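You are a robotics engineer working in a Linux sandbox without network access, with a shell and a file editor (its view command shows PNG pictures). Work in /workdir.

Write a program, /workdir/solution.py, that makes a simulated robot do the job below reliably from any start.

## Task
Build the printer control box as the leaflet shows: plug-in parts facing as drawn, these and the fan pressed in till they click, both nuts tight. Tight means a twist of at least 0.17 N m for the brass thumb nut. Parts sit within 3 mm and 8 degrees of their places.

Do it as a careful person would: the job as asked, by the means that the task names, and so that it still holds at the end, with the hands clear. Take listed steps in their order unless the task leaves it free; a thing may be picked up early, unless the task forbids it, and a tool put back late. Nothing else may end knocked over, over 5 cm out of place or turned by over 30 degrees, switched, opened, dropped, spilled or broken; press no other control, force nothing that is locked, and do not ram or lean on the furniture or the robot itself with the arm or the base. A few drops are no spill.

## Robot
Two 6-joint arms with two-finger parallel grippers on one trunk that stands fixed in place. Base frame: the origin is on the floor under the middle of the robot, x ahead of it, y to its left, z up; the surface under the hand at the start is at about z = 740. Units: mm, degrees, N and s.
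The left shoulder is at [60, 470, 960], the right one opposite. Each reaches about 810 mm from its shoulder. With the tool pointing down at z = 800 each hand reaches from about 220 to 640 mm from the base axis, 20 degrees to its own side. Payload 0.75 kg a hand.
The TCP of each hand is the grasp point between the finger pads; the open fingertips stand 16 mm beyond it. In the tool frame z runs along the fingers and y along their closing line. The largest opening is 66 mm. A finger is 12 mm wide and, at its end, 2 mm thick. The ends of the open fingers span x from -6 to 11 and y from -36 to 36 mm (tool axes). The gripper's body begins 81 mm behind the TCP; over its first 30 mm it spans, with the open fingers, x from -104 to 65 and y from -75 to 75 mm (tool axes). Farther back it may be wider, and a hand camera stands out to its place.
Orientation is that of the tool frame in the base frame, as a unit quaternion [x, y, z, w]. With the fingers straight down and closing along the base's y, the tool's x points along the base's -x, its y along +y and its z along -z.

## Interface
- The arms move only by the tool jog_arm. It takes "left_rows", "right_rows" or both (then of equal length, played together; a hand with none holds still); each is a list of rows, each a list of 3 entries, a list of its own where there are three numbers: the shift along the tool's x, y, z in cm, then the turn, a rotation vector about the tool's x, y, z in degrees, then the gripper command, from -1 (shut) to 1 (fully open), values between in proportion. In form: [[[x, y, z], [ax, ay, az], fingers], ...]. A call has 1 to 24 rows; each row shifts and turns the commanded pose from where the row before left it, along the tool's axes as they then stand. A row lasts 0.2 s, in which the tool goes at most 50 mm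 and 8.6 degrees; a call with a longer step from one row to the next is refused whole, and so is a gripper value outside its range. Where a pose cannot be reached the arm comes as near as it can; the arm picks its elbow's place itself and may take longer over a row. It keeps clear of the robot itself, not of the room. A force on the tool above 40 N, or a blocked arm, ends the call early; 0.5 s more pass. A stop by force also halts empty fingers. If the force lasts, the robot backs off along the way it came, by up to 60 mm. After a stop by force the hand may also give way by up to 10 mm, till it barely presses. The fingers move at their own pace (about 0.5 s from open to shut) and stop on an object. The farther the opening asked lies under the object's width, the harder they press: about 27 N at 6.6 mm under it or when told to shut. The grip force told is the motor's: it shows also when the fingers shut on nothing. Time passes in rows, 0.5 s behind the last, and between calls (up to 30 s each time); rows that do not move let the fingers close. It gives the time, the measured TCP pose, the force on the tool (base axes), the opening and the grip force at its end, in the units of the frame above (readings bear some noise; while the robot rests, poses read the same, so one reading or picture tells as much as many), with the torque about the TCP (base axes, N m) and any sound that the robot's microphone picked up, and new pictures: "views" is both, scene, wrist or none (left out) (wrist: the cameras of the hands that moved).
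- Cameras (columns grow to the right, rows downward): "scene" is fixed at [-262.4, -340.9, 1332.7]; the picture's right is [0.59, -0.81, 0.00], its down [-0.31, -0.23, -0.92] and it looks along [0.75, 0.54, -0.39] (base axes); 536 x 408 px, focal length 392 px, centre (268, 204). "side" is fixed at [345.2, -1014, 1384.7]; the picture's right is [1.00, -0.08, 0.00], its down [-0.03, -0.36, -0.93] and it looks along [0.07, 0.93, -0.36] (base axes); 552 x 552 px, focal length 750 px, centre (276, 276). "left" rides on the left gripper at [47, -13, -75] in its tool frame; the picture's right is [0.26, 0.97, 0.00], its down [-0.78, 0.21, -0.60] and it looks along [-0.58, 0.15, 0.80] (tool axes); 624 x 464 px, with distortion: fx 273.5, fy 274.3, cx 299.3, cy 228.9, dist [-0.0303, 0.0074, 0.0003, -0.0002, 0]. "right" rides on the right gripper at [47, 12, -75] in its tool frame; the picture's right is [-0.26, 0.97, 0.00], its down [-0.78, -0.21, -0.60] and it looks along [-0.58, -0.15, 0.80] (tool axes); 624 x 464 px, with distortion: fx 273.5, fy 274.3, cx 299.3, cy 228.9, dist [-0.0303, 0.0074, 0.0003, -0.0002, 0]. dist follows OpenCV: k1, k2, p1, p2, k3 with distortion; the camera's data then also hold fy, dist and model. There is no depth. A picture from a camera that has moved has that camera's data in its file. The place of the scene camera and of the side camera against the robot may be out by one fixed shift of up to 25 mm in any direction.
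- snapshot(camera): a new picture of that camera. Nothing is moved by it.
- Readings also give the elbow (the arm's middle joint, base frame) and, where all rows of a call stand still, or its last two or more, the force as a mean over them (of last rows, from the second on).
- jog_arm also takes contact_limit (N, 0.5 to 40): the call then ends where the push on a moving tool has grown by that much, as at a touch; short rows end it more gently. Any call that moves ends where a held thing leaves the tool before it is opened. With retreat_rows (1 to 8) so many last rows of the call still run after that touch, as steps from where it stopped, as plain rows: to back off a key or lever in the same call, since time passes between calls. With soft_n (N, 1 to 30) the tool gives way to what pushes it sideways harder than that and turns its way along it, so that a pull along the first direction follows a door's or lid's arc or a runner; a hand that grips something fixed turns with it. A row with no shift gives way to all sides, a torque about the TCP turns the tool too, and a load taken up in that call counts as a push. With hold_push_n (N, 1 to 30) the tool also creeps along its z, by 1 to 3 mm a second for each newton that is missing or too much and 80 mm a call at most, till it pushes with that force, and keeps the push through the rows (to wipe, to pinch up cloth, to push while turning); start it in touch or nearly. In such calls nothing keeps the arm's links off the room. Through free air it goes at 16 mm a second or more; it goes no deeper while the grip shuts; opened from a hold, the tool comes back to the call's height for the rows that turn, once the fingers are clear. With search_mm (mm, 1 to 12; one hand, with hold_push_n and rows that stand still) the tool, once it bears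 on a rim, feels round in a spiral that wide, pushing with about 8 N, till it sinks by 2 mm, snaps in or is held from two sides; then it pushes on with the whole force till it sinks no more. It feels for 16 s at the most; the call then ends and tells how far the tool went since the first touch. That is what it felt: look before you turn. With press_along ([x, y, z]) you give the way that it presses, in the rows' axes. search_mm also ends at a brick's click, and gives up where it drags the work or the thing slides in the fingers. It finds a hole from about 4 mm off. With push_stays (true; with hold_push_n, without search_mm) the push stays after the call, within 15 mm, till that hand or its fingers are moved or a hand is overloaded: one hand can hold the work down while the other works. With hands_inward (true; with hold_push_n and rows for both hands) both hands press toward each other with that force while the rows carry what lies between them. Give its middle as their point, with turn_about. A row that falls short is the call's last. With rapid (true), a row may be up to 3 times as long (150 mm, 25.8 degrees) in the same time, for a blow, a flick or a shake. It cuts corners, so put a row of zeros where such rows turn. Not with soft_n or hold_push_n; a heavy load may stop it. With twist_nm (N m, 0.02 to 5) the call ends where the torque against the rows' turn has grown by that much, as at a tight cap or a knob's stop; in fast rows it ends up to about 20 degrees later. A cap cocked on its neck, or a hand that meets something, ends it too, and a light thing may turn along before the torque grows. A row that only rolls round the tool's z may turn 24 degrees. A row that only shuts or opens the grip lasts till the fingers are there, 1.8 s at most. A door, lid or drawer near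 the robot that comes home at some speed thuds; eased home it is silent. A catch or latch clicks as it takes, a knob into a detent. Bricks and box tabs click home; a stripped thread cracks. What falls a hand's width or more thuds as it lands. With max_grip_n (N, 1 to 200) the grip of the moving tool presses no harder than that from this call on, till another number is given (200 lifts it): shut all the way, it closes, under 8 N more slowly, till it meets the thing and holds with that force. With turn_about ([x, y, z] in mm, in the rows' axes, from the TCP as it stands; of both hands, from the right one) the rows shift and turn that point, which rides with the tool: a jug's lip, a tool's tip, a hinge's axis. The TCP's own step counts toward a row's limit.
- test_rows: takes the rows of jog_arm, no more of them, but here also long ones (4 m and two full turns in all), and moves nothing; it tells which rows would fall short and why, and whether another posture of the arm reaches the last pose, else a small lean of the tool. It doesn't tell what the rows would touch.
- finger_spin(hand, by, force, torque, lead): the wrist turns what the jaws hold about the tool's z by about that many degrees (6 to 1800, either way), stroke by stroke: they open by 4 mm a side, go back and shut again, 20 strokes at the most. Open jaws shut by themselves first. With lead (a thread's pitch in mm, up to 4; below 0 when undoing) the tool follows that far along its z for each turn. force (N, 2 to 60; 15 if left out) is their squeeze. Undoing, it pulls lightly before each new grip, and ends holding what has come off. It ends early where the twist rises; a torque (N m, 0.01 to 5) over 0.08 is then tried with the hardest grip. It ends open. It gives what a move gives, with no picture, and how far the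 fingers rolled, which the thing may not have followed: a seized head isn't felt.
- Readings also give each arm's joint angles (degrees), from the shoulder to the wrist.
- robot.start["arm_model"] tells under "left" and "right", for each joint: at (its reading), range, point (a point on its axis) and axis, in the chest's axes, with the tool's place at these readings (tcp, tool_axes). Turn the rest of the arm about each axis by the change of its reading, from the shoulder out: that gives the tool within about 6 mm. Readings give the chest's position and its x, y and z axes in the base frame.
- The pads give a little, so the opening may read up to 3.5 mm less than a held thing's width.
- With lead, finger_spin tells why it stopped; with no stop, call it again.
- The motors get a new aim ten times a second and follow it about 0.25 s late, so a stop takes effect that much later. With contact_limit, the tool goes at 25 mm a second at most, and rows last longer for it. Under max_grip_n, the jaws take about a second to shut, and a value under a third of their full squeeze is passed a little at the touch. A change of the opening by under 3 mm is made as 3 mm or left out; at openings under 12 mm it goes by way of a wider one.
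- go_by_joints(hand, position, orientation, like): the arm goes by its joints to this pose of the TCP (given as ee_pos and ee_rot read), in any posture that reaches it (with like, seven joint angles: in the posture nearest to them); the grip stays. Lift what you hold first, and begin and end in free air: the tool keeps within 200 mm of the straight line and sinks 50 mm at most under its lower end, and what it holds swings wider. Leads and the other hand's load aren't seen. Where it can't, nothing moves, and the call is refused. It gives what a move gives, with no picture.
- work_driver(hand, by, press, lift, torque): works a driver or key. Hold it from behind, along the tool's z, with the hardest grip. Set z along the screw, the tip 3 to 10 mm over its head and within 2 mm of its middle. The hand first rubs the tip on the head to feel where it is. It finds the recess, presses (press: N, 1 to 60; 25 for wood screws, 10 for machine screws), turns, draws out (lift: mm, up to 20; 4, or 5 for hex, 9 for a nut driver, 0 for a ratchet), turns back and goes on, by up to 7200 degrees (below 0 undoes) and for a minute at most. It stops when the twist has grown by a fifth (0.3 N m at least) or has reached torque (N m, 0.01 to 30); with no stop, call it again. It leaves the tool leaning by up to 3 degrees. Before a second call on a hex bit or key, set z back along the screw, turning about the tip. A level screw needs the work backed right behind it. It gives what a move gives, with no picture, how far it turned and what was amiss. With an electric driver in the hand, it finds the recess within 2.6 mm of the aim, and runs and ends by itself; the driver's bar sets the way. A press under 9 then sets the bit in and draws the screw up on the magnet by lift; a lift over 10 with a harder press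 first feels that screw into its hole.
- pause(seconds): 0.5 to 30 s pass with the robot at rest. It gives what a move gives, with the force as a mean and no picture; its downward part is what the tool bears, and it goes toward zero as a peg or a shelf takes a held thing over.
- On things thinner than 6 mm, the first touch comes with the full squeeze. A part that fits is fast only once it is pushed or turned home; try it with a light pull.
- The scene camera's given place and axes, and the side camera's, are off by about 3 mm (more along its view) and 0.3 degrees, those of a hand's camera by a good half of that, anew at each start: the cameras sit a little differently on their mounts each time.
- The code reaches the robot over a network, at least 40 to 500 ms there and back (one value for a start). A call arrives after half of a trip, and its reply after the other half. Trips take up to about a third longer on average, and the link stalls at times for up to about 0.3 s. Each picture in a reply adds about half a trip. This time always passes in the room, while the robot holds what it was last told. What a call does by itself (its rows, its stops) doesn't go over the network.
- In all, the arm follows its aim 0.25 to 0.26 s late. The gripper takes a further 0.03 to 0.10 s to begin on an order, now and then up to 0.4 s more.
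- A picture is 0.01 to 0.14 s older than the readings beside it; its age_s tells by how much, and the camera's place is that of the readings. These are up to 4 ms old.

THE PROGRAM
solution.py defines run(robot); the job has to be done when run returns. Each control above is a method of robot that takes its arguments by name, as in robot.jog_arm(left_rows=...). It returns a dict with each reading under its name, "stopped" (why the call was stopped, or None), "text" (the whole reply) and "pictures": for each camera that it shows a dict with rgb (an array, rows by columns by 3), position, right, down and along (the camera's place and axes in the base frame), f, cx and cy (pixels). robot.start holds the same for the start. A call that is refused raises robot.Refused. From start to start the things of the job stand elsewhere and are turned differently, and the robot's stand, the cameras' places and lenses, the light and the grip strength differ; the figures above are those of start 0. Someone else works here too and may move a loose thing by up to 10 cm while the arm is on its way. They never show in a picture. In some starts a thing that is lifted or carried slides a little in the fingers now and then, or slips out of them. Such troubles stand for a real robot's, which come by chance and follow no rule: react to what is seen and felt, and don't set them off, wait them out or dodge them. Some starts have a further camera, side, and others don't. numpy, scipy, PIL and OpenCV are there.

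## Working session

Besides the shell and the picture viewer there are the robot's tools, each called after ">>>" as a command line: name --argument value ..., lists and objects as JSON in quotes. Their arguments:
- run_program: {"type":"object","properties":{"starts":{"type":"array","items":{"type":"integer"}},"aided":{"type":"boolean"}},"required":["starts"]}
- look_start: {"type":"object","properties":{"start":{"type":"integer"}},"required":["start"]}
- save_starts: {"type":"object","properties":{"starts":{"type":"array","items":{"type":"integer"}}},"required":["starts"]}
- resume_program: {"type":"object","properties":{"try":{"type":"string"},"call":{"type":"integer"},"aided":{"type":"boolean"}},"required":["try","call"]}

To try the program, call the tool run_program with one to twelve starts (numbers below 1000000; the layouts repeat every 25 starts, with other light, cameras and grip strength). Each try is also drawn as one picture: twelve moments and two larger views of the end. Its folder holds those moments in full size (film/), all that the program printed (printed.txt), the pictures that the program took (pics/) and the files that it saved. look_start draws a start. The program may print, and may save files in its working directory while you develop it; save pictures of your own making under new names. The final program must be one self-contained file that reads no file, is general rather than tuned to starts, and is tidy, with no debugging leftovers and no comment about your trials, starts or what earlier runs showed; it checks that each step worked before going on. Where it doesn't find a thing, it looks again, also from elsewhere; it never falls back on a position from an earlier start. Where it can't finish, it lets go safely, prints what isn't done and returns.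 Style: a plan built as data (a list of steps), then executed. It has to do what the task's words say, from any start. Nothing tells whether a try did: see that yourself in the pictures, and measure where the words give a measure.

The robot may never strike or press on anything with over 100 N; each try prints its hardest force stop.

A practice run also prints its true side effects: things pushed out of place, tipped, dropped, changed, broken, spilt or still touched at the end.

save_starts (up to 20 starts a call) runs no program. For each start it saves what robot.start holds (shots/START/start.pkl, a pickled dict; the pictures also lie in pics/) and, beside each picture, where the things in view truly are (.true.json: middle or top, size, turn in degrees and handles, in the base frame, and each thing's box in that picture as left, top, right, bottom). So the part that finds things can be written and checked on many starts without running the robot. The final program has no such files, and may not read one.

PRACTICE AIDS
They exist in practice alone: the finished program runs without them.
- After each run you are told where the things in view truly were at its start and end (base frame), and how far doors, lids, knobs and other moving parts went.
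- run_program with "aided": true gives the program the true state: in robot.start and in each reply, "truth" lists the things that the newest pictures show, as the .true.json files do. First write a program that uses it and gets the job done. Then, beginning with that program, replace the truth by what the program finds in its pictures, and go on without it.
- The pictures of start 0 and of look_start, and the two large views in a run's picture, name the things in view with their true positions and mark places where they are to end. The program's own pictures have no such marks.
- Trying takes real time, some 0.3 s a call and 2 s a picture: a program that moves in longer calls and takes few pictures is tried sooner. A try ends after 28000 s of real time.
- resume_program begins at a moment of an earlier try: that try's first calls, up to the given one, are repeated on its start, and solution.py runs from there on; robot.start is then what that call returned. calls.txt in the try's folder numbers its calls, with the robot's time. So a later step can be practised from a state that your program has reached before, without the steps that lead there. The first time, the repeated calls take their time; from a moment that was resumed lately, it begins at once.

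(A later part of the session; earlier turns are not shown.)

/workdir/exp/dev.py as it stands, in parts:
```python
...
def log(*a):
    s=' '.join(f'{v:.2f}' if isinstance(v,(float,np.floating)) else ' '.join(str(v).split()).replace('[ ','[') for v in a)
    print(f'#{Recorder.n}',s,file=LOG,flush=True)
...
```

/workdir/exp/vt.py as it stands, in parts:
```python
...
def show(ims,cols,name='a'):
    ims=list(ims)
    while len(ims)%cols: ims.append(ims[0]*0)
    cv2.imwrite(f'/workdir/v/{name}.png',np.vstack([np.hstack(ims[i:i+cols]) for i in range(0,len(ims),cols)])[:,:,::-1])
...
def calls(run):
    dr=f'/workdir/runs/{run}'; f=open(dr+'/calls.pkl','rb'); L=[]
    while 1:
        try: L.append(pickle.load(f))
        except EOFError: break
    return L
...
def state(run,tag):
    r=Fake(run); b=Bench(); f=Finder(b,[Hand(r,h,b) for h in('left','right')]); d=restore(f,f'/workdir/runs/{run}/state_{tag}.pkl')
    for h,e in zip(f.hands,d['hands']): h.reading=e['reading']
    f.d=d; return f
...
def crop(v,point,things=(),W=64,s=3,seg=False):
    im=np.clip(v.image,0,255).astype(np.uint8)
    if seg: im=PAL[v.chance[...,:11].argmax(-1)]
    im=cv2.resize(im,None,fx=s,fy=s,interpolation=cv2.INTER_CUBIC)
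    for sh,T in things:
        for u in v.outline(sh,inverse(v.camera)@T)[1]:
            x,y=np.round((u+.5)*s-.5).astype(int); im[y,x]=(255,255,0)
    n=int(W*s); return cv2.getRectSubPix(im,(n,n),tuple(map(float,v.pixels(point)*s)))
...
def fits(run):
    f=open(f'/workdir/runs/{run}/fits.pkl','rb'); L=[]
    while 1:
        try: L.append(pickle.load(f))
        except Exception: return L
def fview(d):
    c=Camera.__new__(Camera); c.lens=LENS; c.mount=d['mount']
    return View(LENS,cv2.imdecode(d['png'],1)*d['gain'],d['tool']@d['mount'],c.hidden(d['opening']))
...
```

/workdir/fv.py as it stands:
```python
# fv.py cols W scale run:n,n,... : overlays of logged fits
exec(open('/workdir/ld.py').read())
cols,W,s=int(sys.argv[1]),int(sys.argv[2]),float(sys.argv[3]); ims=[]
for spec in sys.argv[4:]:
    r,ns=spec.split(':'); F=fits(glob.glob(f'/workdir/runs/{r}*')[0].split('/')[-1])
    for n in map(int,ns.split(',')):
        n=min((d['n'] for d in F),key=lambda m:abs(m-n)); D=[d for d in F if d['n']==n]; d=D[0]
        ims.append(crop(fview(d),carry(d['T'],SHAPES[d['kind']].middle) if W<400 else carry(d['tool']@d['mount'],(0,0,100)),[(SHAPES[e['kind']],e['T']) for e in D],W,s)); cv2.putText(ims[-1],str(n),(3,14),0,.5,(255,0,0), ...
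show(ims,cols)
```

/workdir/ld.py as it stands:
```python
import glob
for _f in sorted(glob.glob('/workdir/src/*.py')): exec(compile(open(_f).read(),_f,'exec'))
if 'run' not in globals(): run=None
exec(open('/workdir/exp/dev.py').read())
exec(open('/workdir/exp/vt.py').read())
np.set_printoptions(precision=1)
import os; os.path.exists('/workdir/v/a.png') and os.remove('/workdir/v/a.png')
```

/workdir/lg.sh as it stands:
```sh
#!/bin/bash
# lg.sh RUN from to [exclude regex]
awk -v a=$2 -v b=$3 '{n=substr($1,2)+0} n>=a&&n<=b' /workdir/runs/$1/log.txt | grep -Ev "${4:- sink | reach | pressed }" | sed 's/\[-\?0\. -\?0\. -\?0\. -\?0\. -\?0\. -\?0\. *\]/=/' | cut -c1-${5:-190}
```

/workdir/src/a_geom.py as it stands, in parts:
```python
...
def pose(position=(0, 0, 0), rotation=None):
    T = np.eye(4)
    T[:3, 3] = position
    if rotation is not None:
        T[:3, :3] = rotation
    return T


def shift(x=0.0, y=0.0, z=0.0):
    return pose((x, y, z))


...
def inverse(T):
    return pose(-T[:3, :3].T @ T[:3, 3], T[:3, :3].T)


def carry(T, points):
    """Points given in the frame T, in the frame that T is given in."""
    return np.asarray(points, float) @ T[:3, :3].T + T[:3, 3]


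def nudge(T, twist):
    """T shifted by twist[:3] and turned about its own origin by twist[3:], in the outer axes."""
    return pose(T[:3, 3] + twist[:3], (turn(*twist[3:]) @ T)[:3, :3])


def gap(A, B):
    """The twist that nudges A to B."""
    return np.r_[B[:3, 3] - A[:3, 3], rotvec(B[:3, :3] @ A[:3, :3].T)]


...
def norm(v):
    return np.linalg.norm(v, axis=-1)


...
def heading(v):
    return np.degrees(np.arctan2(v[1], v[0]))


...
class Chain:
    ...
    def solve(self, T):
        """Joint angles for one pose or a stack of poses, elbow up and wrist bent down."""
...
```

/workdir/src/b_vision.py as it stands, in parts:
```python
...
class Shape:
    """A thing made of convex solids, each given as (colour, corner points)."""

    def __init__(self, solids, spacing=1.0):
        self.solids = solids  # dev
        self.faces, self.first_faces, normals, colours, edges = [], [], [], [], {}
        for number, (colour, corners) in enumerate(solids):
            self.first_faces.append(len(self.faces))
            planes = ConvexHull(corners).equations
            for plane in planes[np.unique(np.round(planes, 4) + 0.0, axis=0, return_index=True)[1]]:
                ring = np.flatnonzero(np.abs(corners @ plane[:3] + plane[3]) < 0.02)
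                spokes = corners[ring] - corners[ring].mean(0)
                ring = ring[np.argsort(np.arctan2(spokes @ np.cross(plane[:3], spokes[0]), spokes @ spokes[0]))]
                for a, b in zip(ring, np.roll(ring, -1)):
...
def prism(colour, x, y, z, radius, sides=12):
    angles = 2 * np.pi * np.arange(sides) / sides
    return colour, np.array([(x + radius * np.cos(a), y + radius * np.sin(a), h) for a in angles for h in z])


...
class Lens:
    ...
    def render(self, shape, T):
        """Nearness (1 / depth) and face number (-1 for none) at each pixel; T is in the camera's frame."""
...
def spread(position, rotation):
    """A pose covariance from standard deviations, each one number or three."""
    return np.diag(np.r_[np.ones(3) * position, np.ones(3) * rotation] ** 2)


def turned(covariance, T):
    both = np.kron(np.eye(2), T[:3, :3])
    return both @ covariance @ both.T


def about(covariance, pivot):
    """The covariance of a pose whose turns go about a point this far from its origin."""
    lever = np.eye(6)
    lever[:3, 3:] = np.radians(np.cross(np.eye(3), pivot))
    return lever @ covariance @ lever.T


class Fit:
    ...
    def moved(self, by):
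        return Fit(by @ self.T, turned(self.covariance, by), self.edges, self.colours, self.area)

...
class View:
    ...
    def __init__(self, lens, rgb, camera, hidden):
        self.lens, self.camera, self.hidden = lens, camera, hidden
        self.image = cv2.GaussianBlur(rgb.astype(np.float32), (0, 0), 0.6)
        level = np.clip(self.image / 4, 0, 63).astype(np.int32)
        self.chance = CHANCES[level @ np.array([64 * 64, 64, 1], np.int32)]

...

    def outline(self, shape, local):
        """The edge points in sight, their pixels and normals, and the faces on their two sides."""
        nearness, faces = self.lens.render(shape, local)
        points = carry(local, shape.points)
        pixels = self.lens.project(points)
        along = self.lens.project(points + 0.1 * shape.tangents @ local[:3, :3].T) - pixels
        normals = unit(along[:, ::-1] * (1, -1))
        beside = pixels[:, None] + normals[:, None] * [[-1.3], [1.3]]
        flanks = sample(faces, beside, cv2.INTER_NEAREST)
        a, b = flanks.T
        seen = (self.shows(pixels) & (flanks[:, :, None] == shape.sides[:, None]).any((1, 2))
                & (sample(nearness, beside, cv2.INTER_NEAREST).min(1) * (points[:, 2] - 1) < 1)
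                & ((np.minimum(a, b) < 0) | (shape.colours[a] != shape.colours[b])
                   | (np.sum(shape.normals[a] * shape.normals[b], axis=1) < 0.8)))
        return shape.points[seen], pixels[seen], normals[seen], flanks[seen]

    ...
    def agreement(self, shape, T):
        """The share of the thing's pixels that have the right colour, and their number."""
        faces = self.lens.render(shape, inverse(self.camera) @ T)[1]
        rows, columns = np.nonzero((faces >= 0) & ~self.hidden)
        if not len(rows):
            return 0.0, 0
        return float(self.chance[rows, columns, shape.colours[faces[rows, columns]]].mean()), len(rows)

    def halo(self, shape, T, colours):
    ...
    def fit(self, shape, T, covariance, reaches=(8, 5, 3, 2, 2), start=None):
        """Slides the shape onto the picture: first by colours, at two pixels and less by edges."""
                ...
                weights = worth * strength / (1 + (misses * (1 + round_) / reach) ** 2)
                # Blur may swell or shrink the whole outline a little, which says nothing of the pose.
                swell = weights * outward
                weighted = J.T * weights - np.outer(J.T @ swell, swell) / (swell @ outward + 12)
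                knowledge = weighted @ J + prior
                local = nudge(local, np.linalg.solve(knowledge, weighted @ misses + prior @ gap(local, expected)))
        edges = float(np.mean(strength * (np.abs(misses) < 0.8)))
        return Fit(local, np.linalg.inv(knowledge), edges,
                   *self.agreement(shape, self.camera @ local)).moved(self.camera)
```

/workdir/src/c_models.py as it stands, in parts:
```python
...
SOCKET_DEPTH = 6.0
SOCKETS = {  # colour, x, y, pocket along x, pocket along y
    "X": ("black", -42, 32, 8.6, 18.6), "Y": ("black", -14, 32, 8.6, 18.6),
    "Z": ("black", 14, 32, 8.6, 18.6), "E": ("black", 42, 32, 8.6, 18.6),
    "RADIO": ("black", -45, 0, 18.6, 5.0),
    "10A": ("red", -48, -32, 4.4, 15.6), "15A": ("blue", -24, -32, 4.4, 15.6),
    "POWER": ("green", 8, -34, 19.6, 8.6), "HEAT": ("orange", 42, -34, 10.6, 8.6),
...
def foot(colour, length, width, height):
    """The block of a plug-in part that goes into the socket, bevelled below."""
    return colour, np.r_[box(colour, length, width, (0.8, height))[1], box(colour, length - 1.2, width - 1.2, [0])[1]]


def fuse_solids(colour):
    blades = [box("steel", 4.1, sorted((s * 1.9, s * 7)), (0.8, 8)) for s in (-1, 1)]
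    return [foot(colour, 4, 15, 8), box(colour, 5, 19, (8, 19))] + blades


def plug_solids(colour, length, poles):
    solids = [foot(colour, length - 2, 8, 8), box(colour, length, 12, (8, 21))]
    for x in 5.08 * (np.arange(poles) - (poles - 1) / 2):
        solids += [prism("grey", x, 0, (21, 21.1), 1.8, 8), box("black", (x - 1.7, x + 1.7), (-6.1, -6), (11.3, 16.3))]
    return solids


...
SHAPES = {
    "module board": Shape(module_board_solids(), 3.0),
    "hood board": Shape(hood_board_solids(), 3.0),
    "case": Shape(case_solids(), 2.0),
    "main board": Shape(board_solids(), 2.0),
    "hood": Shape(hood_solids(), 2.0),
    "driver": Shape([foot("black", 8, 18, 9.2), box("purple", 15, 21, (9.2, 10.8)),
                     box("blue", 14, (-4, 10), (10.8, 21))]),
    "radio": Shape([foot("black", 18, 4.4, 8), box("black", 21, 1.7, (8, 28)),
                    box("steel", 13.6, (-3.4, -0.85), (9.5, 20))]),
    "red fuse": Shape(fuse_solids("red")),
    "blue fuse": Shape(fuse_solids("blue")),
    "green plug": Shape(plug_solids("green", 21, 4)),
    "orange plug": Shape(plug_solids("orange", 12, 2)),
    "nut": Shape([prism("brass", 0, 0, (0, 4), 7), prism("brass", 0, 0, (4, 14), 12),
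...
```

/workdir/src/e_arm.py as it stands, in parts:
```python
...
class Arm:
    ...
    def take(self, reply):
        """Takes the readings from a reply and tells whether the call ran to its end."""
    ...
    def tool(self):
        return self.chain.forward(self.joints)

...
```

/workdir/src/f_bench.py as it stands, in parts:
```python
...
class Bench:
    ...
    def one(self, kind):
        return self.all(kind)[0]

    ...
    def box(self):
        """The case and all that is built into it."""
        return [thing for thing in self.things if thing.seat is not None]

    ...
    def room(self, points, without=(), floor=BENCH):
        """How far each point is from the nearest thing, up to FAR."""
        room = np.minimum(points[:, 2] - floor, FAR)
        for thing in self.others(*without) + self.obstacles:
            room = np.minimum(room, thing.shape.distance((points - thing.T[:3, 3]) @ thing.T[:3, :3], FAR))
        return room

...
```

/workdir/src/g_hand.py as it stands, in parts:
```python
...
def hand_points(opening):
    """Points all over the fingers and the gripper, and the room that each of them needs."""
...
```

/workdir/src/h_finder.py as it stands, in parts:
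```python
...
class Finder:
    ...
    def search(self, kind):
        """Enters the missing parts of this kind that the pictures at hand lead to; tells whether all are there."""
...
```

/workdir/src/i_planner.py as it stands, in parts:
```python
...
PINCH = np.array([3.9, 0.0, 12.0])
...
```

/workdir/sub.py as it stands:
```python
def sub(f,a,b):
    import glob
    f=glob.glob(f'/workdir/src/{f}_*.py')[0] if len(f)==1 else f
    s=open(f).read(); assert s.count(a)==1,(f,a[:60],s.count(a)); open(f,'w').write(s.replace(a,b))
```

```bash
cd /workdir; export OMP_NUM_THREADS=1 OPENBLAS_NUM_THREADS=1; cp -r src /tmp/src_020; python3 - <<'E'
exec(open('/workdir/sub.py').read())
sub('b','''    """A thing made of convex solids, each given as (colour, corner points)."""

    def __init__(self, solids, spacing=1.0):
        self.solids = solids  # dev
''','''    """A thing made of convex solids, each given as (colour, corner points); a nest may hide it below `sunk`."""

    def __init__(self, solids, spacing=1.0, sunk=-np.inf):
        self.sunk = sunk
        self.solids = solids  # dev
''')
sub('b','''        self.lens, self.camera, self.hidden = lens, camera, hidden
        self.image''','''        self.lens, self.camera, self.hidden = lens, camera, hidden
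        self.aloft = False
        self.image''')
sub('b','''    def outline(self, shape, local):
''','''    def lowest_shown(self, shape, local):
        """The height in a thing's own frame below which it may be hidden by what it stands in."""
        return shape.sunk if (self.camera @ local)[2, 2] > 0.85 and not self.aloft else -np.inf

    def outline(self, shape, local):
''')
sub('b','''        return shape.points[seen], pixels''','''        seen &= shape.points[:, 2] > self.lowest_shown(shape, local)
        return shape.points[seen], pixels''')
sub('b','''        faces = self.lens.render(shape, inverse(self.camera) @ T)[1]
        rows, columns = np.nonzero((faces >= 0) & ~self.hidden)
        if not len(rows):
            return 0.0, 0
        return float(self.chance[rows, columns, shape.colours[faces[rows, columns]]].mean()), len(rows)
''','''        local = inverse(self.camera) @ T
        nearness, faces = self.lens.render(shape, local)
        spots = np.nonzero((faces >= 0) & ~self.hidden)
        heights = (self.lens.rays[spots] / nearness[spots][:, None] - local[:3, 3]) @ local[:3, 2]
        chances = self.chance[(*spots, shape.colours[faces[spots]])][heights > self.lowest_shown(shape, local)]
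        return chances.sum() / max(len(chances), 1), len(chances)
''')
sub('b','''                   *self.agreement(shape, self.camera @ local)).moved(self.camera)
''','''                   *self.agreement(shape, self.camera @ local)).moved(self.camera)

    def fit_closely(self, shape, T, covariance, reaches=(8, 5, 3, 2, 2)):
        """The best of a fit by colours and of some by edges alone, which shade and glare cannot mislead."""
        def score(fit):
            miss = gap(T, fit.T)
            return fit.edges + fit.colours / 2 - miss @ np.linalg.solve(covariance, miss) / 70

        starts = [pose(step * self.camera[:3, 1]) @ T for step in (-2.4, -1.2, 0, 1.2, 2.4)]
        return max([self.fit(shape, T, covariance, reaches)]
                   + [self.fit(shape, T, covariance, (2, 2, 2), start) for start in starts], key=score)
''')
sub('c','''                     box("blue", 14, (-4, 10), (10.8, 21))]),''','''                     box("blue", 14, (-4, 10), (10.8, 21))], sunk=SOCKET_DEPTH),''')
sub('c','''(9.5, 20))]),
    "red fuse": Shape(fuse_solids("red")),
    "blue fuse": Shape(fuse_solids("blue")),
    "green plug": Shape(plug_solids("green", 21, 4)),
    "orange plug": Shape(plug_solids("orange", 12, 2)),''','''(9.5, 20))], sunk=SOCKET_DEPTH),
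    "red fuse": Shape(fuse_solids("red"), sunk=SOCKET_DEPTH),
    "blue fuse": Shape(fuse_solids("blue"), sunk=SOCKET_DEPTH),
    "green plug": Shape(plug_solids("green", 21, 4), sunk=SOCKET_DEPTH),
    "orange plug": Shape(plug_solids("orange", 12, 2), sunk=SOCKET_DEPTH),''')
E
cat > exp/m17.py <<'E'
# re-run see + in-hand fits offline for every hold
exec(open('/workdir/ld.py').read())
import re
for r in sys.argv[1:]:
    F=fits(r); L={}
    for l in open(f'/workdir/runs/{r}/log.txt'):
        if ' in hand ' in l: L[int(l.split()[0][1:])]=np.array(re.search(r'\[(.*)\]',l)[1].split(),float)
    prev=None
    for d in F:
        if d['tag']=='hand':
            v=fview(d); v.aloft=True; S=SHAPES[d['kind']]; tool=d['tool']; old=inverse(tool)@d['T']
            if prev=='see':
                g0=nudge(old,-L[d['n']]); T=tool@g0; piv=carry(tool,PINCH)-T[:3,3]
                f=v.fit_closely(S,T,about(turned(spread((1.2,.3,1.2),(1.5,3,1.5)),tool),piv)); g=inverse(tool)@f.T
                print(f"\n{r[-1]} #{d['n']} {d['kind'][:6]} {d['edges']:.2f}>{f.edges:.2f}",(gap(old,g)[[0,2,4]].round(1) if norm(gap(old,g))>1 else ''),end=' ')
            else:
                T=tool@g; k=v.fit(S,T,spread(.03,.1),(2,)); piv=carry(tool,PINCH)-T[:3,3]
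                s=v.fit_closely(S,T,about(turned(spread((3,.3,3),(1.5,5,1.5)),tool),piv),(16,12,8,5,3,2,2))
                print(f'|{k.edges*100:.0f}/{s.edges*100:.0f}',end='')
        if d['tag']!='box': prev=d['tag']
E
python3 exp/m17.py 020_start1 020_start3 020_start6
```

```text
1 #228 main b 0.65>0.64  |62/64|59/59
1 #269 driver 0.82>0.82  |71/77
1 #301 driver 0.68>0.71 [ 0.6 -0.5  0.8] |67/71|69/70
1 #354 driver 0.49>0.58  |60/81
1 #391 driver 0.62>0.70  |75/76|76/73
1 #434 driver 0.84>0.82  |76/78
1 #467 driver 0.70>0.68  |71/71|76/73
1 #517 driver 0.82>0.84  |84/84
1 #552 driver 0.87>0.89  |73/77
1 #587 driver 0.62>0.61  |68/70|66/68
1 #665 red fu 0.69>0.71  |70/83
1 #740 radio 0.77>0.78  |46/50|49/54
1 #779 red fu 0.85>0.88  |79/88
1 #812 red fu 0.90>0.89  |50/53|47/64
1 #887 blue f 0.50>0.72 [-1.   0.3 -6.9] |37/75|38/58|55/64|54/57
1 #1026 green  0.63>0.62  |59/63|60/69
1 #1072 orange 0.96>0.96  |70/88
1 #1107 orange 0.76>0.79  |72/77|58/63
1 #1153 hood 0.76>0.77  |76/74|77/77
1 #1199 nut 0.92>0.95  |95/97
1 #1242 nut 0.95>0.95  |92/92|14/82
1 #1451 nut 0.96>0.97  |92/92|96/95
1 #1620 fan 0.77>0.78  |83/84|79/82
3 #233 main b 0.62>0.62  |63/63|50/57
3 #279 driver 0.67>0.78  |51/64
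3 #312 driver 0.53>0.52 [1.1 0.9 5.6] |46/58|40/54
3 #379 driver 0.59>0.74 [-1.6  0.5 -5.3] |57/60
3 #410 driver 0.58>0.62 [ 0.9 -0.9  1.1] |59/69|54/59
3 #483 driver 0.65>0.65  |81/85
3 #516 driver 0.79>0.76  |58/66
3 #551 driver 0.52>0.53  |50/63|43/56
3 #596 driver 0.49>0.78 [0.5 1.1 4.6] |75/82
3 #632 driver 0.63>0.63 [0.1 1.5 2.1] |68/74
3 #669 driver 0.54>0.56 [-1.2  1.  -1.7] |53/69|57/63|51/70
3 #760 radio 0.54>0.60 [-2.  -0.7 -4.9] |27/47|21/41|32/46|17/41|17/43|31/46|30/41|32/42|47/84
3 #890 radio 0.70>0.79 [-1.9  0.2 -3.8] |34/60|30/36|22/24|29/50
3 #1138 red fu 0.66>0.68  |70/69
3 #1192 red fu 0.66>0.77  |42/52|45/58|45/72
3 #1277 blue f 0.87>0.83 [ 0.2 -0.3  1.9] |77/82
3 #1314 blue f 0.37>0.88 [ 1.2  0.6 -1.5] 
3 #1352 blue f 0.34>0.90 [ 1.   0.5 -2.4] 
3 #1389 blue f 0.57>0.64  
3 #1427 blue f 0.67>0.69  |39/75|47/56|71/72|68/78|62/73
3 #1488 blue f 0.63>0.65  |66/71
3 #1522 blue f 0.72>0.76  |32/61|48/58|53/62|46/60|43/68|46/70
3 #1593 green  0.70>0.72  |68/98
3 #1628 green  0.87>0.87  |56/61|48/60
3 #1688 orange 0.72>0.80 [ 0.4 -0.9  3.3] |65/82
3 #1729 orange 0.73>0.71 [0.  0.  0.2] |66/88
3 #1838 orange 0.84>0.85  |68/69
3 #1879 orange 1.00>1.00  |67/87
3 #1918 orange 0.95>0.95  |78/83|69/73
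3 #1964 hood 0.75>0.76  |21/74|22/75
3 #2037 nut 0.89>0.90  |95/96
3 #2070 nut 0.78>0.78  |16/92|17/86
3 #2251 nut 1.00>1.00  |97/97
3 #2283 nut 0.93>0.93  |95/98|96/97
3 #2466 fan 0.94>0.94  |96/96|95/95
6 #199 main b 0.64>0.64  |62/63|54/58
6 #242 driver 0.89>0.94  |66/70
6 #274 driver 0.61>0.64 [0.2 0.9 3.3] |59/73|60/73
6 #321 driver 0.93>0.90  |62/77
6 #354 driver 0.68>0.66  |75/81|71/83
6 #394 driver 0.68>0.73  |69/71
6 #428 driver 0.88>0.88  |67/69
6 #463 driver 0.62>0.61 [ 0.5 -0.1  1.1] |55/68|55/75
6 #510 driver 0.72>0.76  |72/71
6 #543 driver 0.72>0.72  |73/75
6 #578 driver 0.58>0.60  |67/69|73/74
6 #656 radio 0.51>0.64 [-0.7 -1.5  0.5] |4/45|15/56|6/50
6 #711 red fu 0.89>0.87  |41/41|35/46|33/46|34/47
6 #810 blue f 0.80>0.84  |77/80
6 #848 blue f 0.76>0.67 [-0.  -0.4 -0.5] |25/60|24/62|19/55
6 #939 green  0.79>0.80  |88/94
6 #973 green  0.73>0.73 [-0.2  0.6  0.3] |19/59|20/58|24/46|27/48|22/63
6 #1182 orange 0.86>0.81  |67/75
6 #1215 orange 0.79>0.75  |73/89
6 #1256 orange 0.82>0.82  |86/88|88/85|87/86
```

```bash
cd /workdir; export OMP_NUM_THREADS=1 OPENBLAS_NUM_THREADS=1; cat > exp/m18.py <<'E'
exec(open('/workdir/ld.py').read())
ims=[]
for r,n,sock,kind in (('020_start1',334,'X','driver'),('020_start1',420,'Y','driver'),('020_start6',304,'X','driver'),('020_start6',695,'X','driver'),('020_start6',695,'RADIO','radio'),('020_start6',793,'10A','red fuse')):
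    F=[d for d in fits(r) if d['tag']=='box']; d=min(F,key=lambda d:abs(d['n']-n)); T=d['T']@shift(*SOCKETS[sock][1:3])
    ims.append(crop(fview(d),carry(T,SHAPES[kind].middle),[(SHAPES[kind],T)],85,6)); cv2.putText(ims[-1],str(d['n']),(3,14),0,.5,(255,0,0),2)
show(ims,3)
E
python3 exp/m18.py
```

```text
(no output)
```

View /workdir/v/a.png

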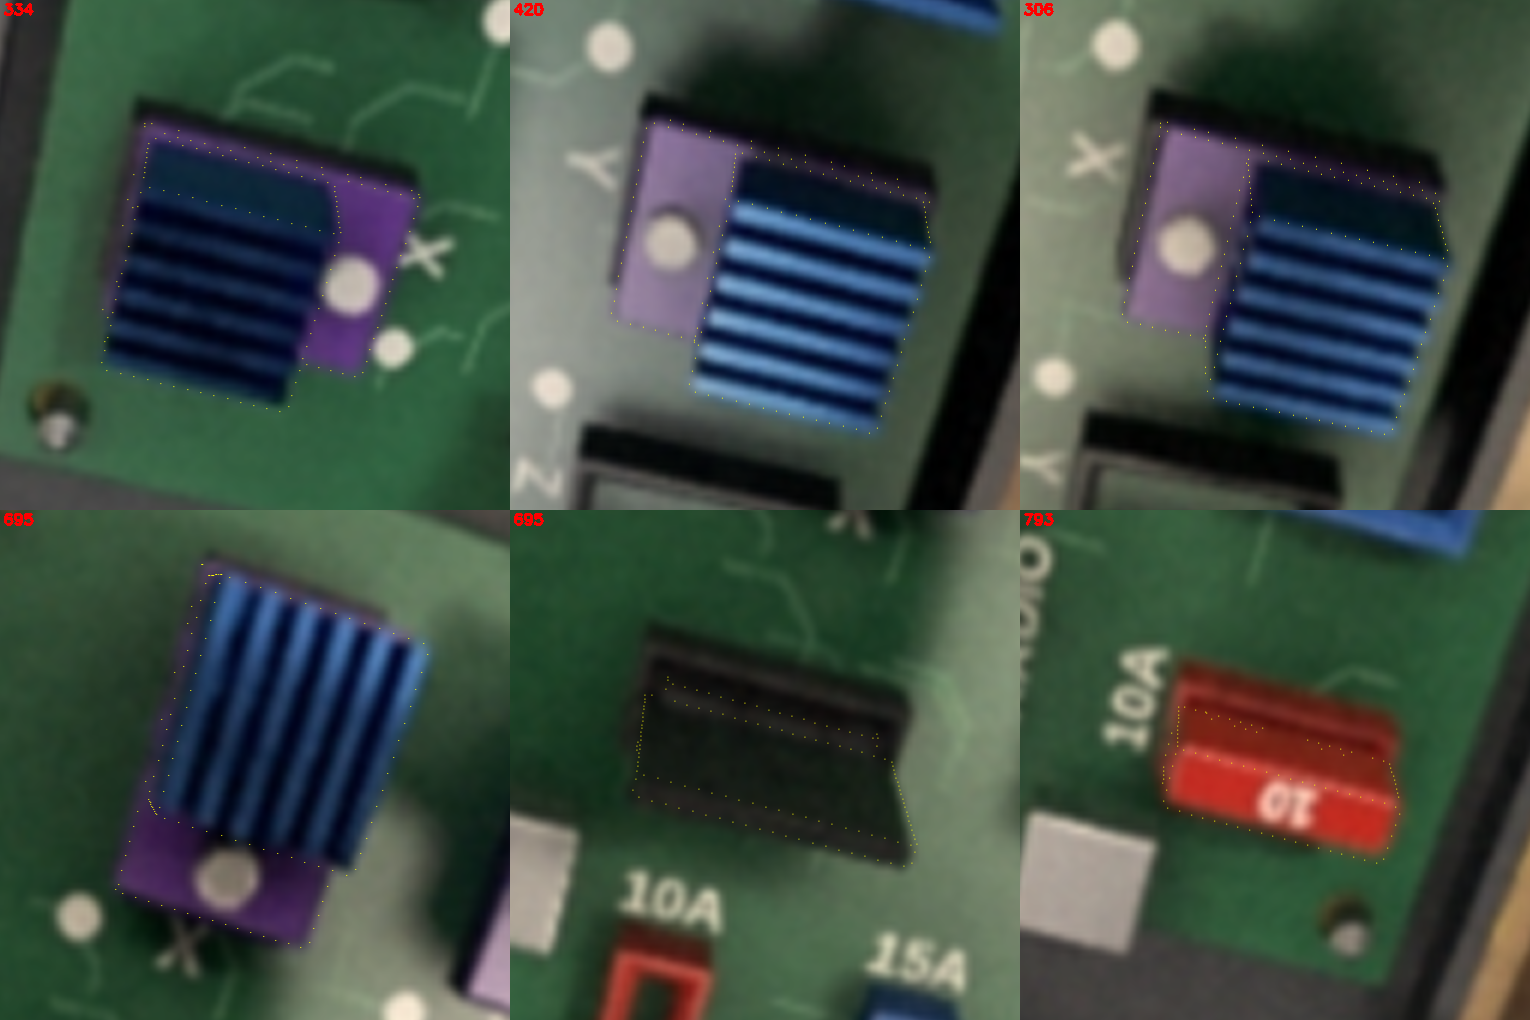

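```bash
cd /workdir; export OMP_NUM_THREADS=1 OPENBLAS_NUM_THREADS=1; cat > exp/m19.py <<'E'
exec(open('/workdir/ld.py').read())
D=[]
for r in ('020_start1','020_start6','020_start3'):
    F=[d for d in fits(r) if d['kind']=='driver' and d['edges']>.45]; D+=F[::4]
V=[fview(d) for d in D]
for v,d in zip(V,D): v.aloft=d['tag']=='hand'
print(len(D))
def make(p):
    return Shape([foot("black", p['fx'], p['fy'], p['z0']), box("purple", 15, 21, (p['z0'], p['z1'])), box("blue", p['sx'], (p['y0'], p['y1']), (p['z1'], p['top'])), prism('grey',0,p['py'],(p['z1'],p['pz']),p['pr'],8)],sunk=6)
p=dict(fx=8,fy=18,z0=8.4,z1=10,sx=13.2,y0=-3.5,y1=9.5,top=20.8,py=-7,pz=11.5,pr=1.9)
Ts=[d['T'] for d in D]
def score(p,keep=False):
    S=make(p); f=[v.fit(S,T,spread(1,3),(2,2)) for v,T in zip(V,Ts)]
    if keep: Ts[:]=[x.T for x in f]
    return np.mean([x.edges for x in f])
score(p,True); best=score(p,True); print(best)
for step in (.5,.3,.3,.2):
    for k in p:
        if k in('fx','fy'): continue
        s=[score({**p,k:p[k]+e*step}) for e in(-1,1)]
        if max(s)>best+.001: best=max(s); p[k]+=step*(-1,1)[int(np.argmax(s))]
    score(p,True); best=score(p); print(round(best,3),{k:round(v,2) for k,v in p.items()},flush=True)
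E
time python3 exp/m19.py
```

```text
41
0.6654738972826701
0.75 {'fx': 8, 'fy': 18, 'z0': 8.9, 'z1': 10.5, 'sx': 13.2, 'y0': -4.0, 'y1': 9.5, 'top': 20.8, 'py': -7.5, 'pz': 11.0, 'pr': 1.9}
0.751 {'fx': 8, 'fy': 18, 'z0': 8.9, 'z1': 10.5, 'sx': 13.2, 'y0': -4.0, 'y1': 9.5, 'top': 20.8, 'py': -7.5, 'pz': 11.0, 'pr': 1.9}
0.748 {'fx': 8, 'fy': 18, 'z0': 8.9, 'z1': 10.5, 'sx': 13.2, 'y0': -4.0, 'y1': 9.5, 'top': 20.8, 'py': -7.5, 'pz': 11.0, 'pr': 1.9}
0.751 {'fx': 8, 'fy': 18, 'z0': 8.9, 'z1': 10.5, 'sx': 13.2, 'y0': -4.0, 'y1': 9.5, 'top': 20.8, 'py': -7.5, 'pz': 11.0, 'pr': 1.9}
real	0m22.003s
user	0m21.095s
sys	0m0.720s
```

```bash
cd /workdir; export OMP_NUM_THREADS=1 OPENBLAS_NUM_THREADS=1; python3 - <<'E'
s=open('exp/m19.py').read()
s=s[:s.index('score(p,True); best')]+'''
T0=list(Ts)
for q in (dict(z0=9.2,z1=10.8,sx=14,y0=-4,y1=10,top=21),dict(z0=9,z1=10.6,sx=13.2,y0=-4,y1=9.5,top=21),dict(z0=9,z1=10.6,sx=13,y0=-3.5,y1=9.5,top=21),dict(z0=9,z1=10.6,sx=13,y0=-3.5,y1=9.5,top=20.6),dict(z0=9,z1=10.6,sx=13.2,y0=-3.7,y1=9.6,top=20.6),dict(z0=8,z1=9.6,sx=13.2,y0=-3.7,y1=9.6,top=20.6),dict(z0=9,z1=10.6,sx=13.5,y0=-3.7,y1=9.6,top=20.6)):
    Ts[:]=T0; P={**p,'py':-7.3,'pz':11.3,**q}; score(P,True); print(round(score(P,True),3),q)
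'''
exec(s)
E
```

```text
41
0.712 {'z0': 9.2, 'z1': 10.8, 'sx': 14, 'y0': -4, 'y1': 10, 'top': 21}
0.74 {'z0': 9, 'z1': 10.6, 'sx': 13.2, 'y0': -4, 'y1': 9.5, 'top': 21}
0.696 {'z0': 9, 'z1': 10.6, 'sx': 13, 'y0': -3.5, 'y1': 9.5, 'top': 21}
0.673 {'z0': 9, 'z1': 10.6, 'sx': 13, 'y0': -3.5, 'y1': 9.5, 'top': 20.6}
0.72 {'z0': 9, 'z1': 10.6, 'sx': 13.2, 'y0': -3.7, 'y1': 9.6, 'top': 20.6}
0.655 {'z0': 8, 'z1': 9.6, 'sx': 13.2, 'y0': -3.7, 'y1': 9.6, 'top': 20.6}
0.725 {'z0': 9, 'z1': 10.6, 'sx': 13.5, 'y0': -3.7, 'y1': 9.6, 'top': 20.6}
```

```bash
cd /workdir; export OMP_NUM_THREADS=1 OPENBLAS_NUM_THREADS=1; python3 - <<'E'
exec(open('/workdir/sub.py').read())
sub('c','''    "driver": Shape([foot("black", 8, 18, 9.2), box("purple", 15, 21, (9.2, 10.8)),
                     box("blue", 14, (-4, 10), (10.8, 21))], sunk=SOCKET_DEPTH),''','''    "driver": Shape([foot("black", 8, 18, 9), box("purple", 15, 21, (9, 10.6)), box("blue", 13.3, (-4, 9.5), (10.6, 21)),
                     prism("grey", 0, -7.4, (10.6, 11.2), 1.9, 8)], sunk=SOCKET_DEPTH),''')
E
python3 sm.py '020_start3' | cut -c1-420; grep -B4 "TROUBLE the .* \(not gripped\|left the\|not where\)" runs/020_start3/log.txt | grep -v " reach " | grep -E " see | grip |TROUBLE|in hand|way" | cut -c1-130 | tail -42
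```

```text
## 020_start3
#580 s6 driver into w3 w2 w1 x ok #737STOP:force
#745 s7 radio into w1 xxxxx #829TRB:case was not where it had been; w1 xx ok #1053TRB:radio was not on its seat; w3 #1074TRB:radio was not gripped; w3 #1097TRB:radio was not gripped; w3 #1118TRB:radio was not gripped;
#1119 s8 red fuse w2 #1170TRB:no hand could get a grip on red fuse; w1 x ok
#1262 s9 blue fuse w2 w1 #1331TRB:blue fuse left fingers; w1 #1369TRB:blue fuse left fingers; w1 #1406TRB:blue fuse left fingers; w1 x #1448TRB:case was not where it had been; w2 w1 xx #1555STOP:force #1555TRB:left arm was stopped on its way;
#1660 s11 orange plug w3 w2 w1 #1778TRB:orange plug was not gripped; w1 #1813TRB:orange plug was not where it had been; w3 w2 w1 ok snap
#1998 s13 nut on w2 #2015TRB:nut was not where it had been; w2 w1 ok
#2426 s17 fan into w1 #2443TRB:fan was not where it had been; w1 ok snap
#829 in hand 0.18 1.00 0.19 0.95 [-0. 0. -0. -0. -0. -0.] 19.80
#829 TROUBLE the case was not where it had been
#1066 see radio 0.43 0.66 [-0.1 -0.6 -1.3 -0.9 -0.5 -2.5]
#1069 grip 21.00 0.00
#1074 TROUBLE the radio was not gripped
#1087 see radio 0.31 0.87 [0. 2.1 0.1 0. 0.1 -1.6]
#1092 grip 21.00 0.00
#1097 TROUBLE the radio was not gripped
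#1110 see radio 0.65 0.80 [-0.5 -0.2 0.1 -0.9 0.2 0.1]
#1113 grip 21.00 0.00
#1118 TROUBLE the radio was not gripped
#1309 grip 19 17.80
#1314 in hand 0.37 0.24 0.34 0.24 [-1.9 0. -0.9 -0.4 1.4 1.1] 17.80
#1331 TROUBLE the blue fuse left the fingers
#1347 grip 19 17.80
#1352 in hand 0.34 0.27 0.40 0.30 [-1.3 -0.4 -0.5 0.7 2.6 0.7] 17.80
#1369 TROUBLE the blue fuse left the fingers
#1385 grip 19 17.80
#1389 in hand 0.57 0.27 0.13 0.31 [-0.9 -0.3 -0.2 0.8 -0.6 0.1] 17.80
#1406 TROUBLE the blue fuse left the fingers
#1448 in hand 0.74 0.81 0.53 0.78 [-0. -0. -0. 0. -0. -0.] 17.80
#1448 TROUBLE the case was not where it had been
#1767 see orange plug 0.32 0.71 [-0.2 -4.8 -0.1 1.1 -0. -2.7]
#1773 grip 12 0.00
#1778 TROUBLE the orange plug was not gripped
#1793 see orange plug 0.10 0.24 [-0.5 2.6 -0.3 -0.5 -0.2 1. ]
#1813 TROUBLE the orange plug was not where it had been
#1998 way nut 0 1.88 [('right', 23, 0, 0, [364, -4, 789], 0), ('left', 23, 0, 0, [392, 152, 795], 0)] 3
#2002 see nut 0.11 0.36 [-1.8 -2.1 -0.2 -0.3 -0.4 3.9]
#2015 TROUBLE the nut was not where it had been
#2426 way fan 15 0.65 [('right', 40, 4, 19, [397, 67, 789], 0)] 2
#2430 see fan 0.83 0.93 [-6.3 -9.6 -1.4 0.9 1.1 -3.3]
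#2443 TROUBLE the fan was not where it had been
```

```bash
cd /workdir; export OMP_NUM_THREADS=1 OPENBLAS_NUM_THREADS=1; grep -c '13.3' src/c_models.py; python3 fv.py 4 170 2 020_start3:1066,1110,1314,1762,1767,2002,829,1448; ./lg.sh 020_start3 1732 1775 | cut -c1-140; python3 - <<'E'
exec(open('/workdir/ld.py').read())
C=calls('020_start3'); last={}
for n,(name,k,r,_) in enumerate(C):
    for t in r.get('truth') or []:
        if t['name'] in('hood board',) or t['name']=='radio module' and 930<n<1120:
            c=np.r_[t['centre'],t['yaw']]
            if t['name'] not in last or norm(c-last[t['name']])>2.5: print(n,t['name'],c,t['tilt']); last[t['name']]=c
E
```

```text
1
#1732 in hand 0.59 0.91 0.81 0.90 [1. 0.5 -1.4 -1.2 1.5 -0.3] 10.80
#1754 see orange plug 0.55 0.92 [-4.2 -0. 0.7 10.9 7.3 -0.5]
#1754 way orange plug 13 0.07 [('right', 12, 8, 4, [360, 26, 753], 0)] 2
#1758 see orange plug 0.80 0.95 [1.1 -1.4 -3. -10.7 -6.6 2.8]
#1767 see orange plug 0.32 0.71 [-0.2 -4.8 -0.1 1.1 -0. -2.7]
#1773 grip 12 0.00
0 hood board [ 528. -195.  747.  -90.] 0
931 radio module [387. 110. 769. -88.] 9
935 radio module [386. 109. 762. -87.] 68
1689 hood board [ 525. -207.  747.  -88.] 0
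```

View /workdir/v/a.png

```text
The path /workdir/v/a.png does not exist. Please provide a valid path.
```

```bash
cd /workdir; ls -la v | head; df -h . | tail -1; grep -n "def show" -A6 exp/vt.py; du -sh runs
```

```text
total 29932
drwxr-xr-x  2 agent agent     4096 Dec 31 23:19 .
drwxr-xr-x 10 agent agent     4096 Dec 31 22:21 ..
-rw-r--r--  1 agent agent   513688 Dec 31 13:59 b.png
-rw-r--r--  1 agent agent  6371492 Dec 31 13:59 obs_board.pkl
-rw-r--r--  1 agent agent 12742826 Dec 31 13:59 obs_case.pkl
-rw-r--r--  1 agent agent 11005182 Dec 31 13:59 obs_hood.pkl
/dev/vda        252G  3.5G   78G   5% /
70:def show(ims,cols,name='a'):
71-    ims=list(ims)
72-    while len(ims)%cols: ims.append(ims[0]*0)
73-    cv2.imwrite(f'/workdir/v/{name}.png',np.vstack([np.hstack(ims[i:i+cols]) for i in range(0,len(ims),cols)])[:,:,::-1])
74-def truthT(d,name,dz=0):
75-    t=[t for t in d['truth'] if t['name']==name][0]
76-    return pose(t['centre'])@turn(z=t['yaw'])@shift(z=dz)
2.0G	runs
```

```bash
cd /workdir; export OMP_NUM_THREADS=1 OPENBLAS_NUM_THREADS=1; python3 fv.py 4 170 2 020_start3:1066,1110,1314,1754,1758,1767,2002,1448; ls -la v/a.png
```

```text
-rw-r--r-- 1 agent agent 981033 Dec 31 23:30 v/a.png
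```

View /workdir/v/a.png

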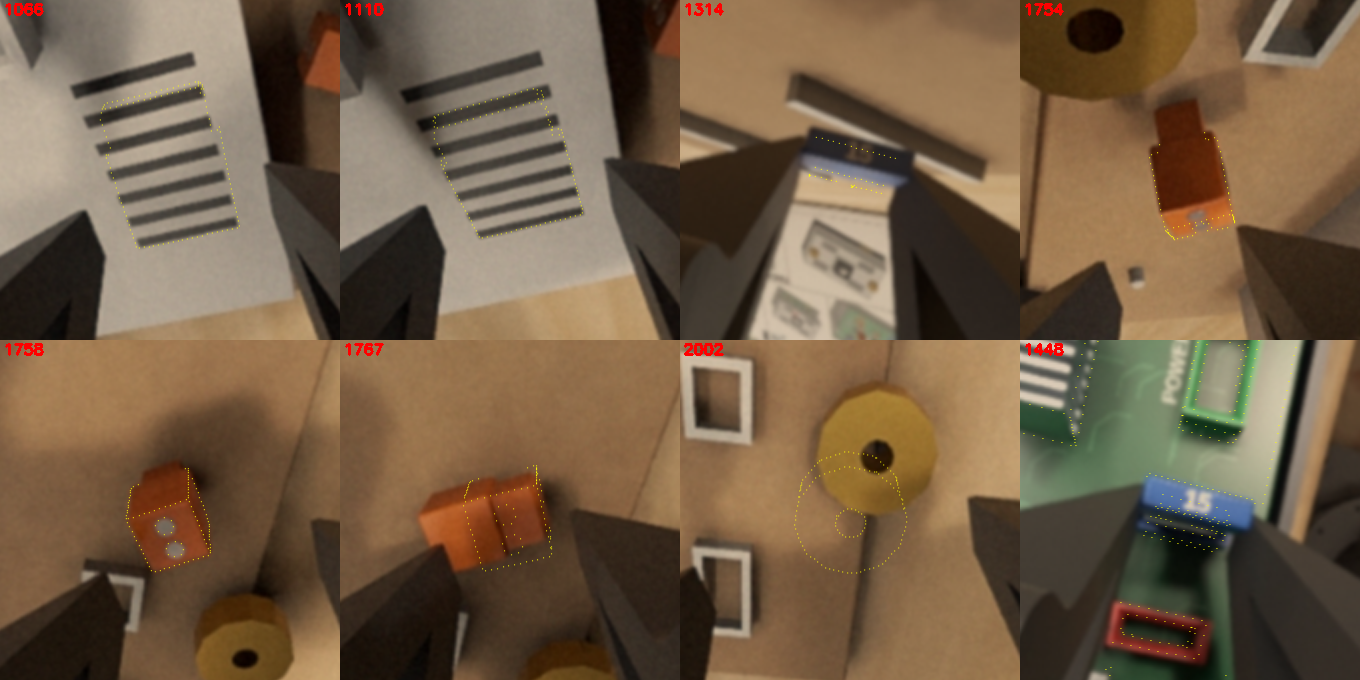

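```bash
cd /workdir; export OMP_NUM_THREADS=1 OPENBLAS_NUM_THREADS=1; python3 - <<'E'
exec(open('/workdir/ld.py').read())
C=calls('020_start3')
for a,b in ((1756,1767),(1674,1690)):
  for n in range(a,b):
    name,k,r,_=C[n]
    if name!='snapshot': print(n,name[:3],r.get('right_ee_pos'),r.get('right_wrist_force'),r.get('right_opening'),r['right_joint angles'] if n in(1757,1680) else '')
    else: print(n,[(t['name'][:6],t['centre'],t['tilt']) for t in r['truth'] if t['name'] in('orange terminal plug','hood board')])
E
./lg.sh 020_start3 1660 1690 ' sink ' 230; ./lg.sh 020_start3 1759 1766 ' sink ' 230
```

```text
1756 jog [441.9, -179.4, 792.1] [1.7, 1.0, 2.8] 36.7 
1757 pau [441.7, -179.4, 791.0] [0.9, 1.7, 2.7] 36.7 [34.2, 38.1, 0.0, 86.5, 9.0, 55.7, -86.2]
1758 [('orange', [450.0, -187.0, 758.0], 0), ('hood b', [526.0, -207.0, 747.0], 0)]
1759 jog [441.4, -180.0, 790.1] [-0.4, -0.7, 2.4] 22.9 
1760 go_ [441.1, -180.0, 785.7] [-4.4, -3.9, 4.3] 22.9 
1761 go_ [446.1, -173.3, 776.3] [-3.8, -2.1, 4.0] 22.9 
1762 go_ [445.6, -173.8, 776.2] [7.5, 7.7, -1.0] 22.9 
1763 go_ [445.3, -177.6, 780.2] [6.7, 6.5, -4.9] 22.9 
1764 go_ [445.8, -175.9, 781.9] [-6.3, -6.8, 0.8] 22.9 
1765 go_ [444.8, -174.3, 776.1] [-7.2, -5.9, 3.4] 22.9 
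1766 pau [445.1, -174.1, 776.2] [-7.2, -5.0, 3.4] 22.9 
1674 [('orange', [485.0, -144.0, 754.0], 90), ('hood b', [529.0, -195.0, 747.0], 0)]
1675 go_ [485.5, -125.4, 791.0] [-7.5, -8.4, 13.5] 22.1 
1676 go_ [487.6, -122.2, 790.4] [-13.0, -11.5, 27.9] 21.8 
1677 go_ [488.1, -122.0, 790.5] [-6.3, -6.3, 21.2] 22.0 
1678 go_ [488.4, -121.7, 790.0] [-2.9, -0.2, 35.9] 21.8 
1679 go_ [488.5, -121.8, 790.3] [-4.9, -2.7, 23.1] 22.1 
1680 go_ [488.8, -121.4, 789.9] [1.3, 3.7, 38.2] 22.0 [49.4, 46.5, 0.0, 76.5, -38.5, 52.8, -73.6]
1681 go_ [488.7, -121.9, 790.3] [0.1, 1.0, 23.3] 22.7 
1682 go_ [477.9, -129.8, 764.0] [1.4, 3.5, 24.5] 22.9 
1683 jog [477.7, -129.3, 764.4] [-0.1, -1.3, 18.8] 11.0 
1684 go_ [476.8, -129.9, 765.0] [7.1, 6.7, 2.2] 11.0 
1685 go_ [472.8, -132.0, 765.3] [6.8, 8.4, -4.1] 11.0 
1686 go_ [467.3, -133.3, 776.4] [6.7, 8.2, -4.6] 10.8 
1687 pau [466.9, -133.7, 776.6] [6.1, 7.6, -4.8] 10.8 
1688 [('orange', [474.0, -147.0, 766.0], 93), ('hood b', [527.0, -197.0, 747.0], 0)]
1689 jog [444.2, -173.5, 764.0] [-8.7, -8.9, 2.6] 10.8 
#1660 box main board 0.61 0.82 [0.3 0.3 0.4 -0.5 -0.1 0.2]
#1660 confirm green plug 0.77 0.86 [1.1 0.3 -2.3 1.8 -3.1 -0.6] true [-0.1 -0.4 0.9] yaw0 tilt2 case[399, 67]-89
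#1660 == STEP 11 plug the orange plug into socket HEAT
#1660 way orange plug 89 7.11 [('right', 12, 30, 29, [447, -173, 754], 90), ('right', 12, 45, 44, [447, -184, 748], 0), ('right', 12, 4, 4, [360, 26, 753], 0)] 95
#1664 see orange plug 0.84 1.00 [0.8 0. -3.6 1.2 0.8 0.3]
#1672 reach 4 [-7.8 -4.9 -19.2]
#1674 see orange plug 0.76 1.00 [0.5 0.2 -0.6 0. 0. -1.1]
#1682 reach 4 [0.5 -0.4 -3.2]
#1683 grip 12 11.00
#1688 in hand 0.72 0.96 0.71 0.96 [-0.3 -0.5 0.4 -0. -0.6 0.4] 10.80
#1765 reach 4 [2.9 -1.4 6.1]
```

```bash
cd /workdir; export OMP_NUM_THREADS=1 OPENBLAS_NUM_THREADS=1; python3 - <<'E'
exec(open('/workdir/ld.py').read())
C=calls('020_start3'); f=state('020_start3',11); h=f.hands[1]; b=f.bench
print([(t['name'],t['centre'],t['yaw'],t['tilt']) for t in C[0][2]['truth'] if 'hood' in t['name'] or 'fan' in t['name']], b.one('hood').middle, heading(b.one('hood').T[:3,0]))
for n in (1667,1672,1680,1682):
    h.take(C[n][2]); T=h.tool; r=C[n][2]
    P,need=hand_points(22); W=carry(T,P); room=b.room(W,[b.one('orange plug')]); k=room.argmin()
    F=np.array(r['right_wrist_force']); M=np.array(r['right_ft_torque'])*1000
    print(n,'min room',room[k].round(1),P[k],'F',F,'lever(base)',np.cross(F,M)/(F@F),'tool up',T[2,:3].round(2))
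    for t in b.things:
        if t.kind in('hood','fan','case'):
            L=carry(inverse(T)@t.T,t.shape.points); d=norm(L[:,None]-P[None]).min(1); print('   ',t.kind,d.min().round(1),L[d.argmin()].round())
print(T)
E
python3 fv.py 2 620 1 020_start3:1664,1674
```

```text
[('case hood', [564.0, -195.0, 769.0], -90.0, 0), ('case fan', [418.0, -291.0, 755.0], 94.0, 17), ('hood board', [528.0, -195.0, 747.0], -90.0, 0)] [ 558.6 -194.6  768.7] -89.90890604780301
1667 min room -0.2 [  8.8 -13.1  16.6] F [-4.5  0.4 15.4] lever(base) [12.4 -2.   3.7] tool up [ 0.5 -0.  -0.9]
    hood 0.8 [  9. -14.  15.]
    case 48.7 [-111.  -62.  -76.]
    fan 112.5 [  6. 144.  23.]
1672 min room -1.7 [  8.8 -13.1  16.6] F [-3.2 -0.4 26.3] lever(base) [19.2 -6.3  2.2] tool up [ 0.5 -0.  -0.9]
    hood 0.8 [  9. -11.  14.]
    case 48.1 [-112.  -61.  -77.]
    fan 111.8 [  5. 145.  21.]
1680 min room -3.3 [  6.8 -11.   16.6] F [ 1.3  3.7 38.2] lever(base) [14.1 -0.5 -0.4] tool up [ 0.5 -0.1 -0.9]
    hood 0.8 [  5. -11.  12.]
    case 41.3 [-114.  -53.  -78.]
    fan 113.1 [  9. 151.  18.]
1682 min room -0.8 [ -1.  -13.1  16.6] F [ 1.4  3.5 24.5] lever(base) [ 6.4  8.1 -1.5] tool up [ 0.5  0.  -0.9]
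    hood 5.6 [ 20. -29. -10.]
    case 43.3 [-103.  -62.  -87.]
    fan 95.0 [ 22. 138.   6.]
[[   0.8   -0.5    0.4  475.4]
 [  -0.4   -0.9   -0.3 -139.3]
 [   0.5    0.    -0.9  762.4]
 [   0.     0.     0.     1. ]]
```

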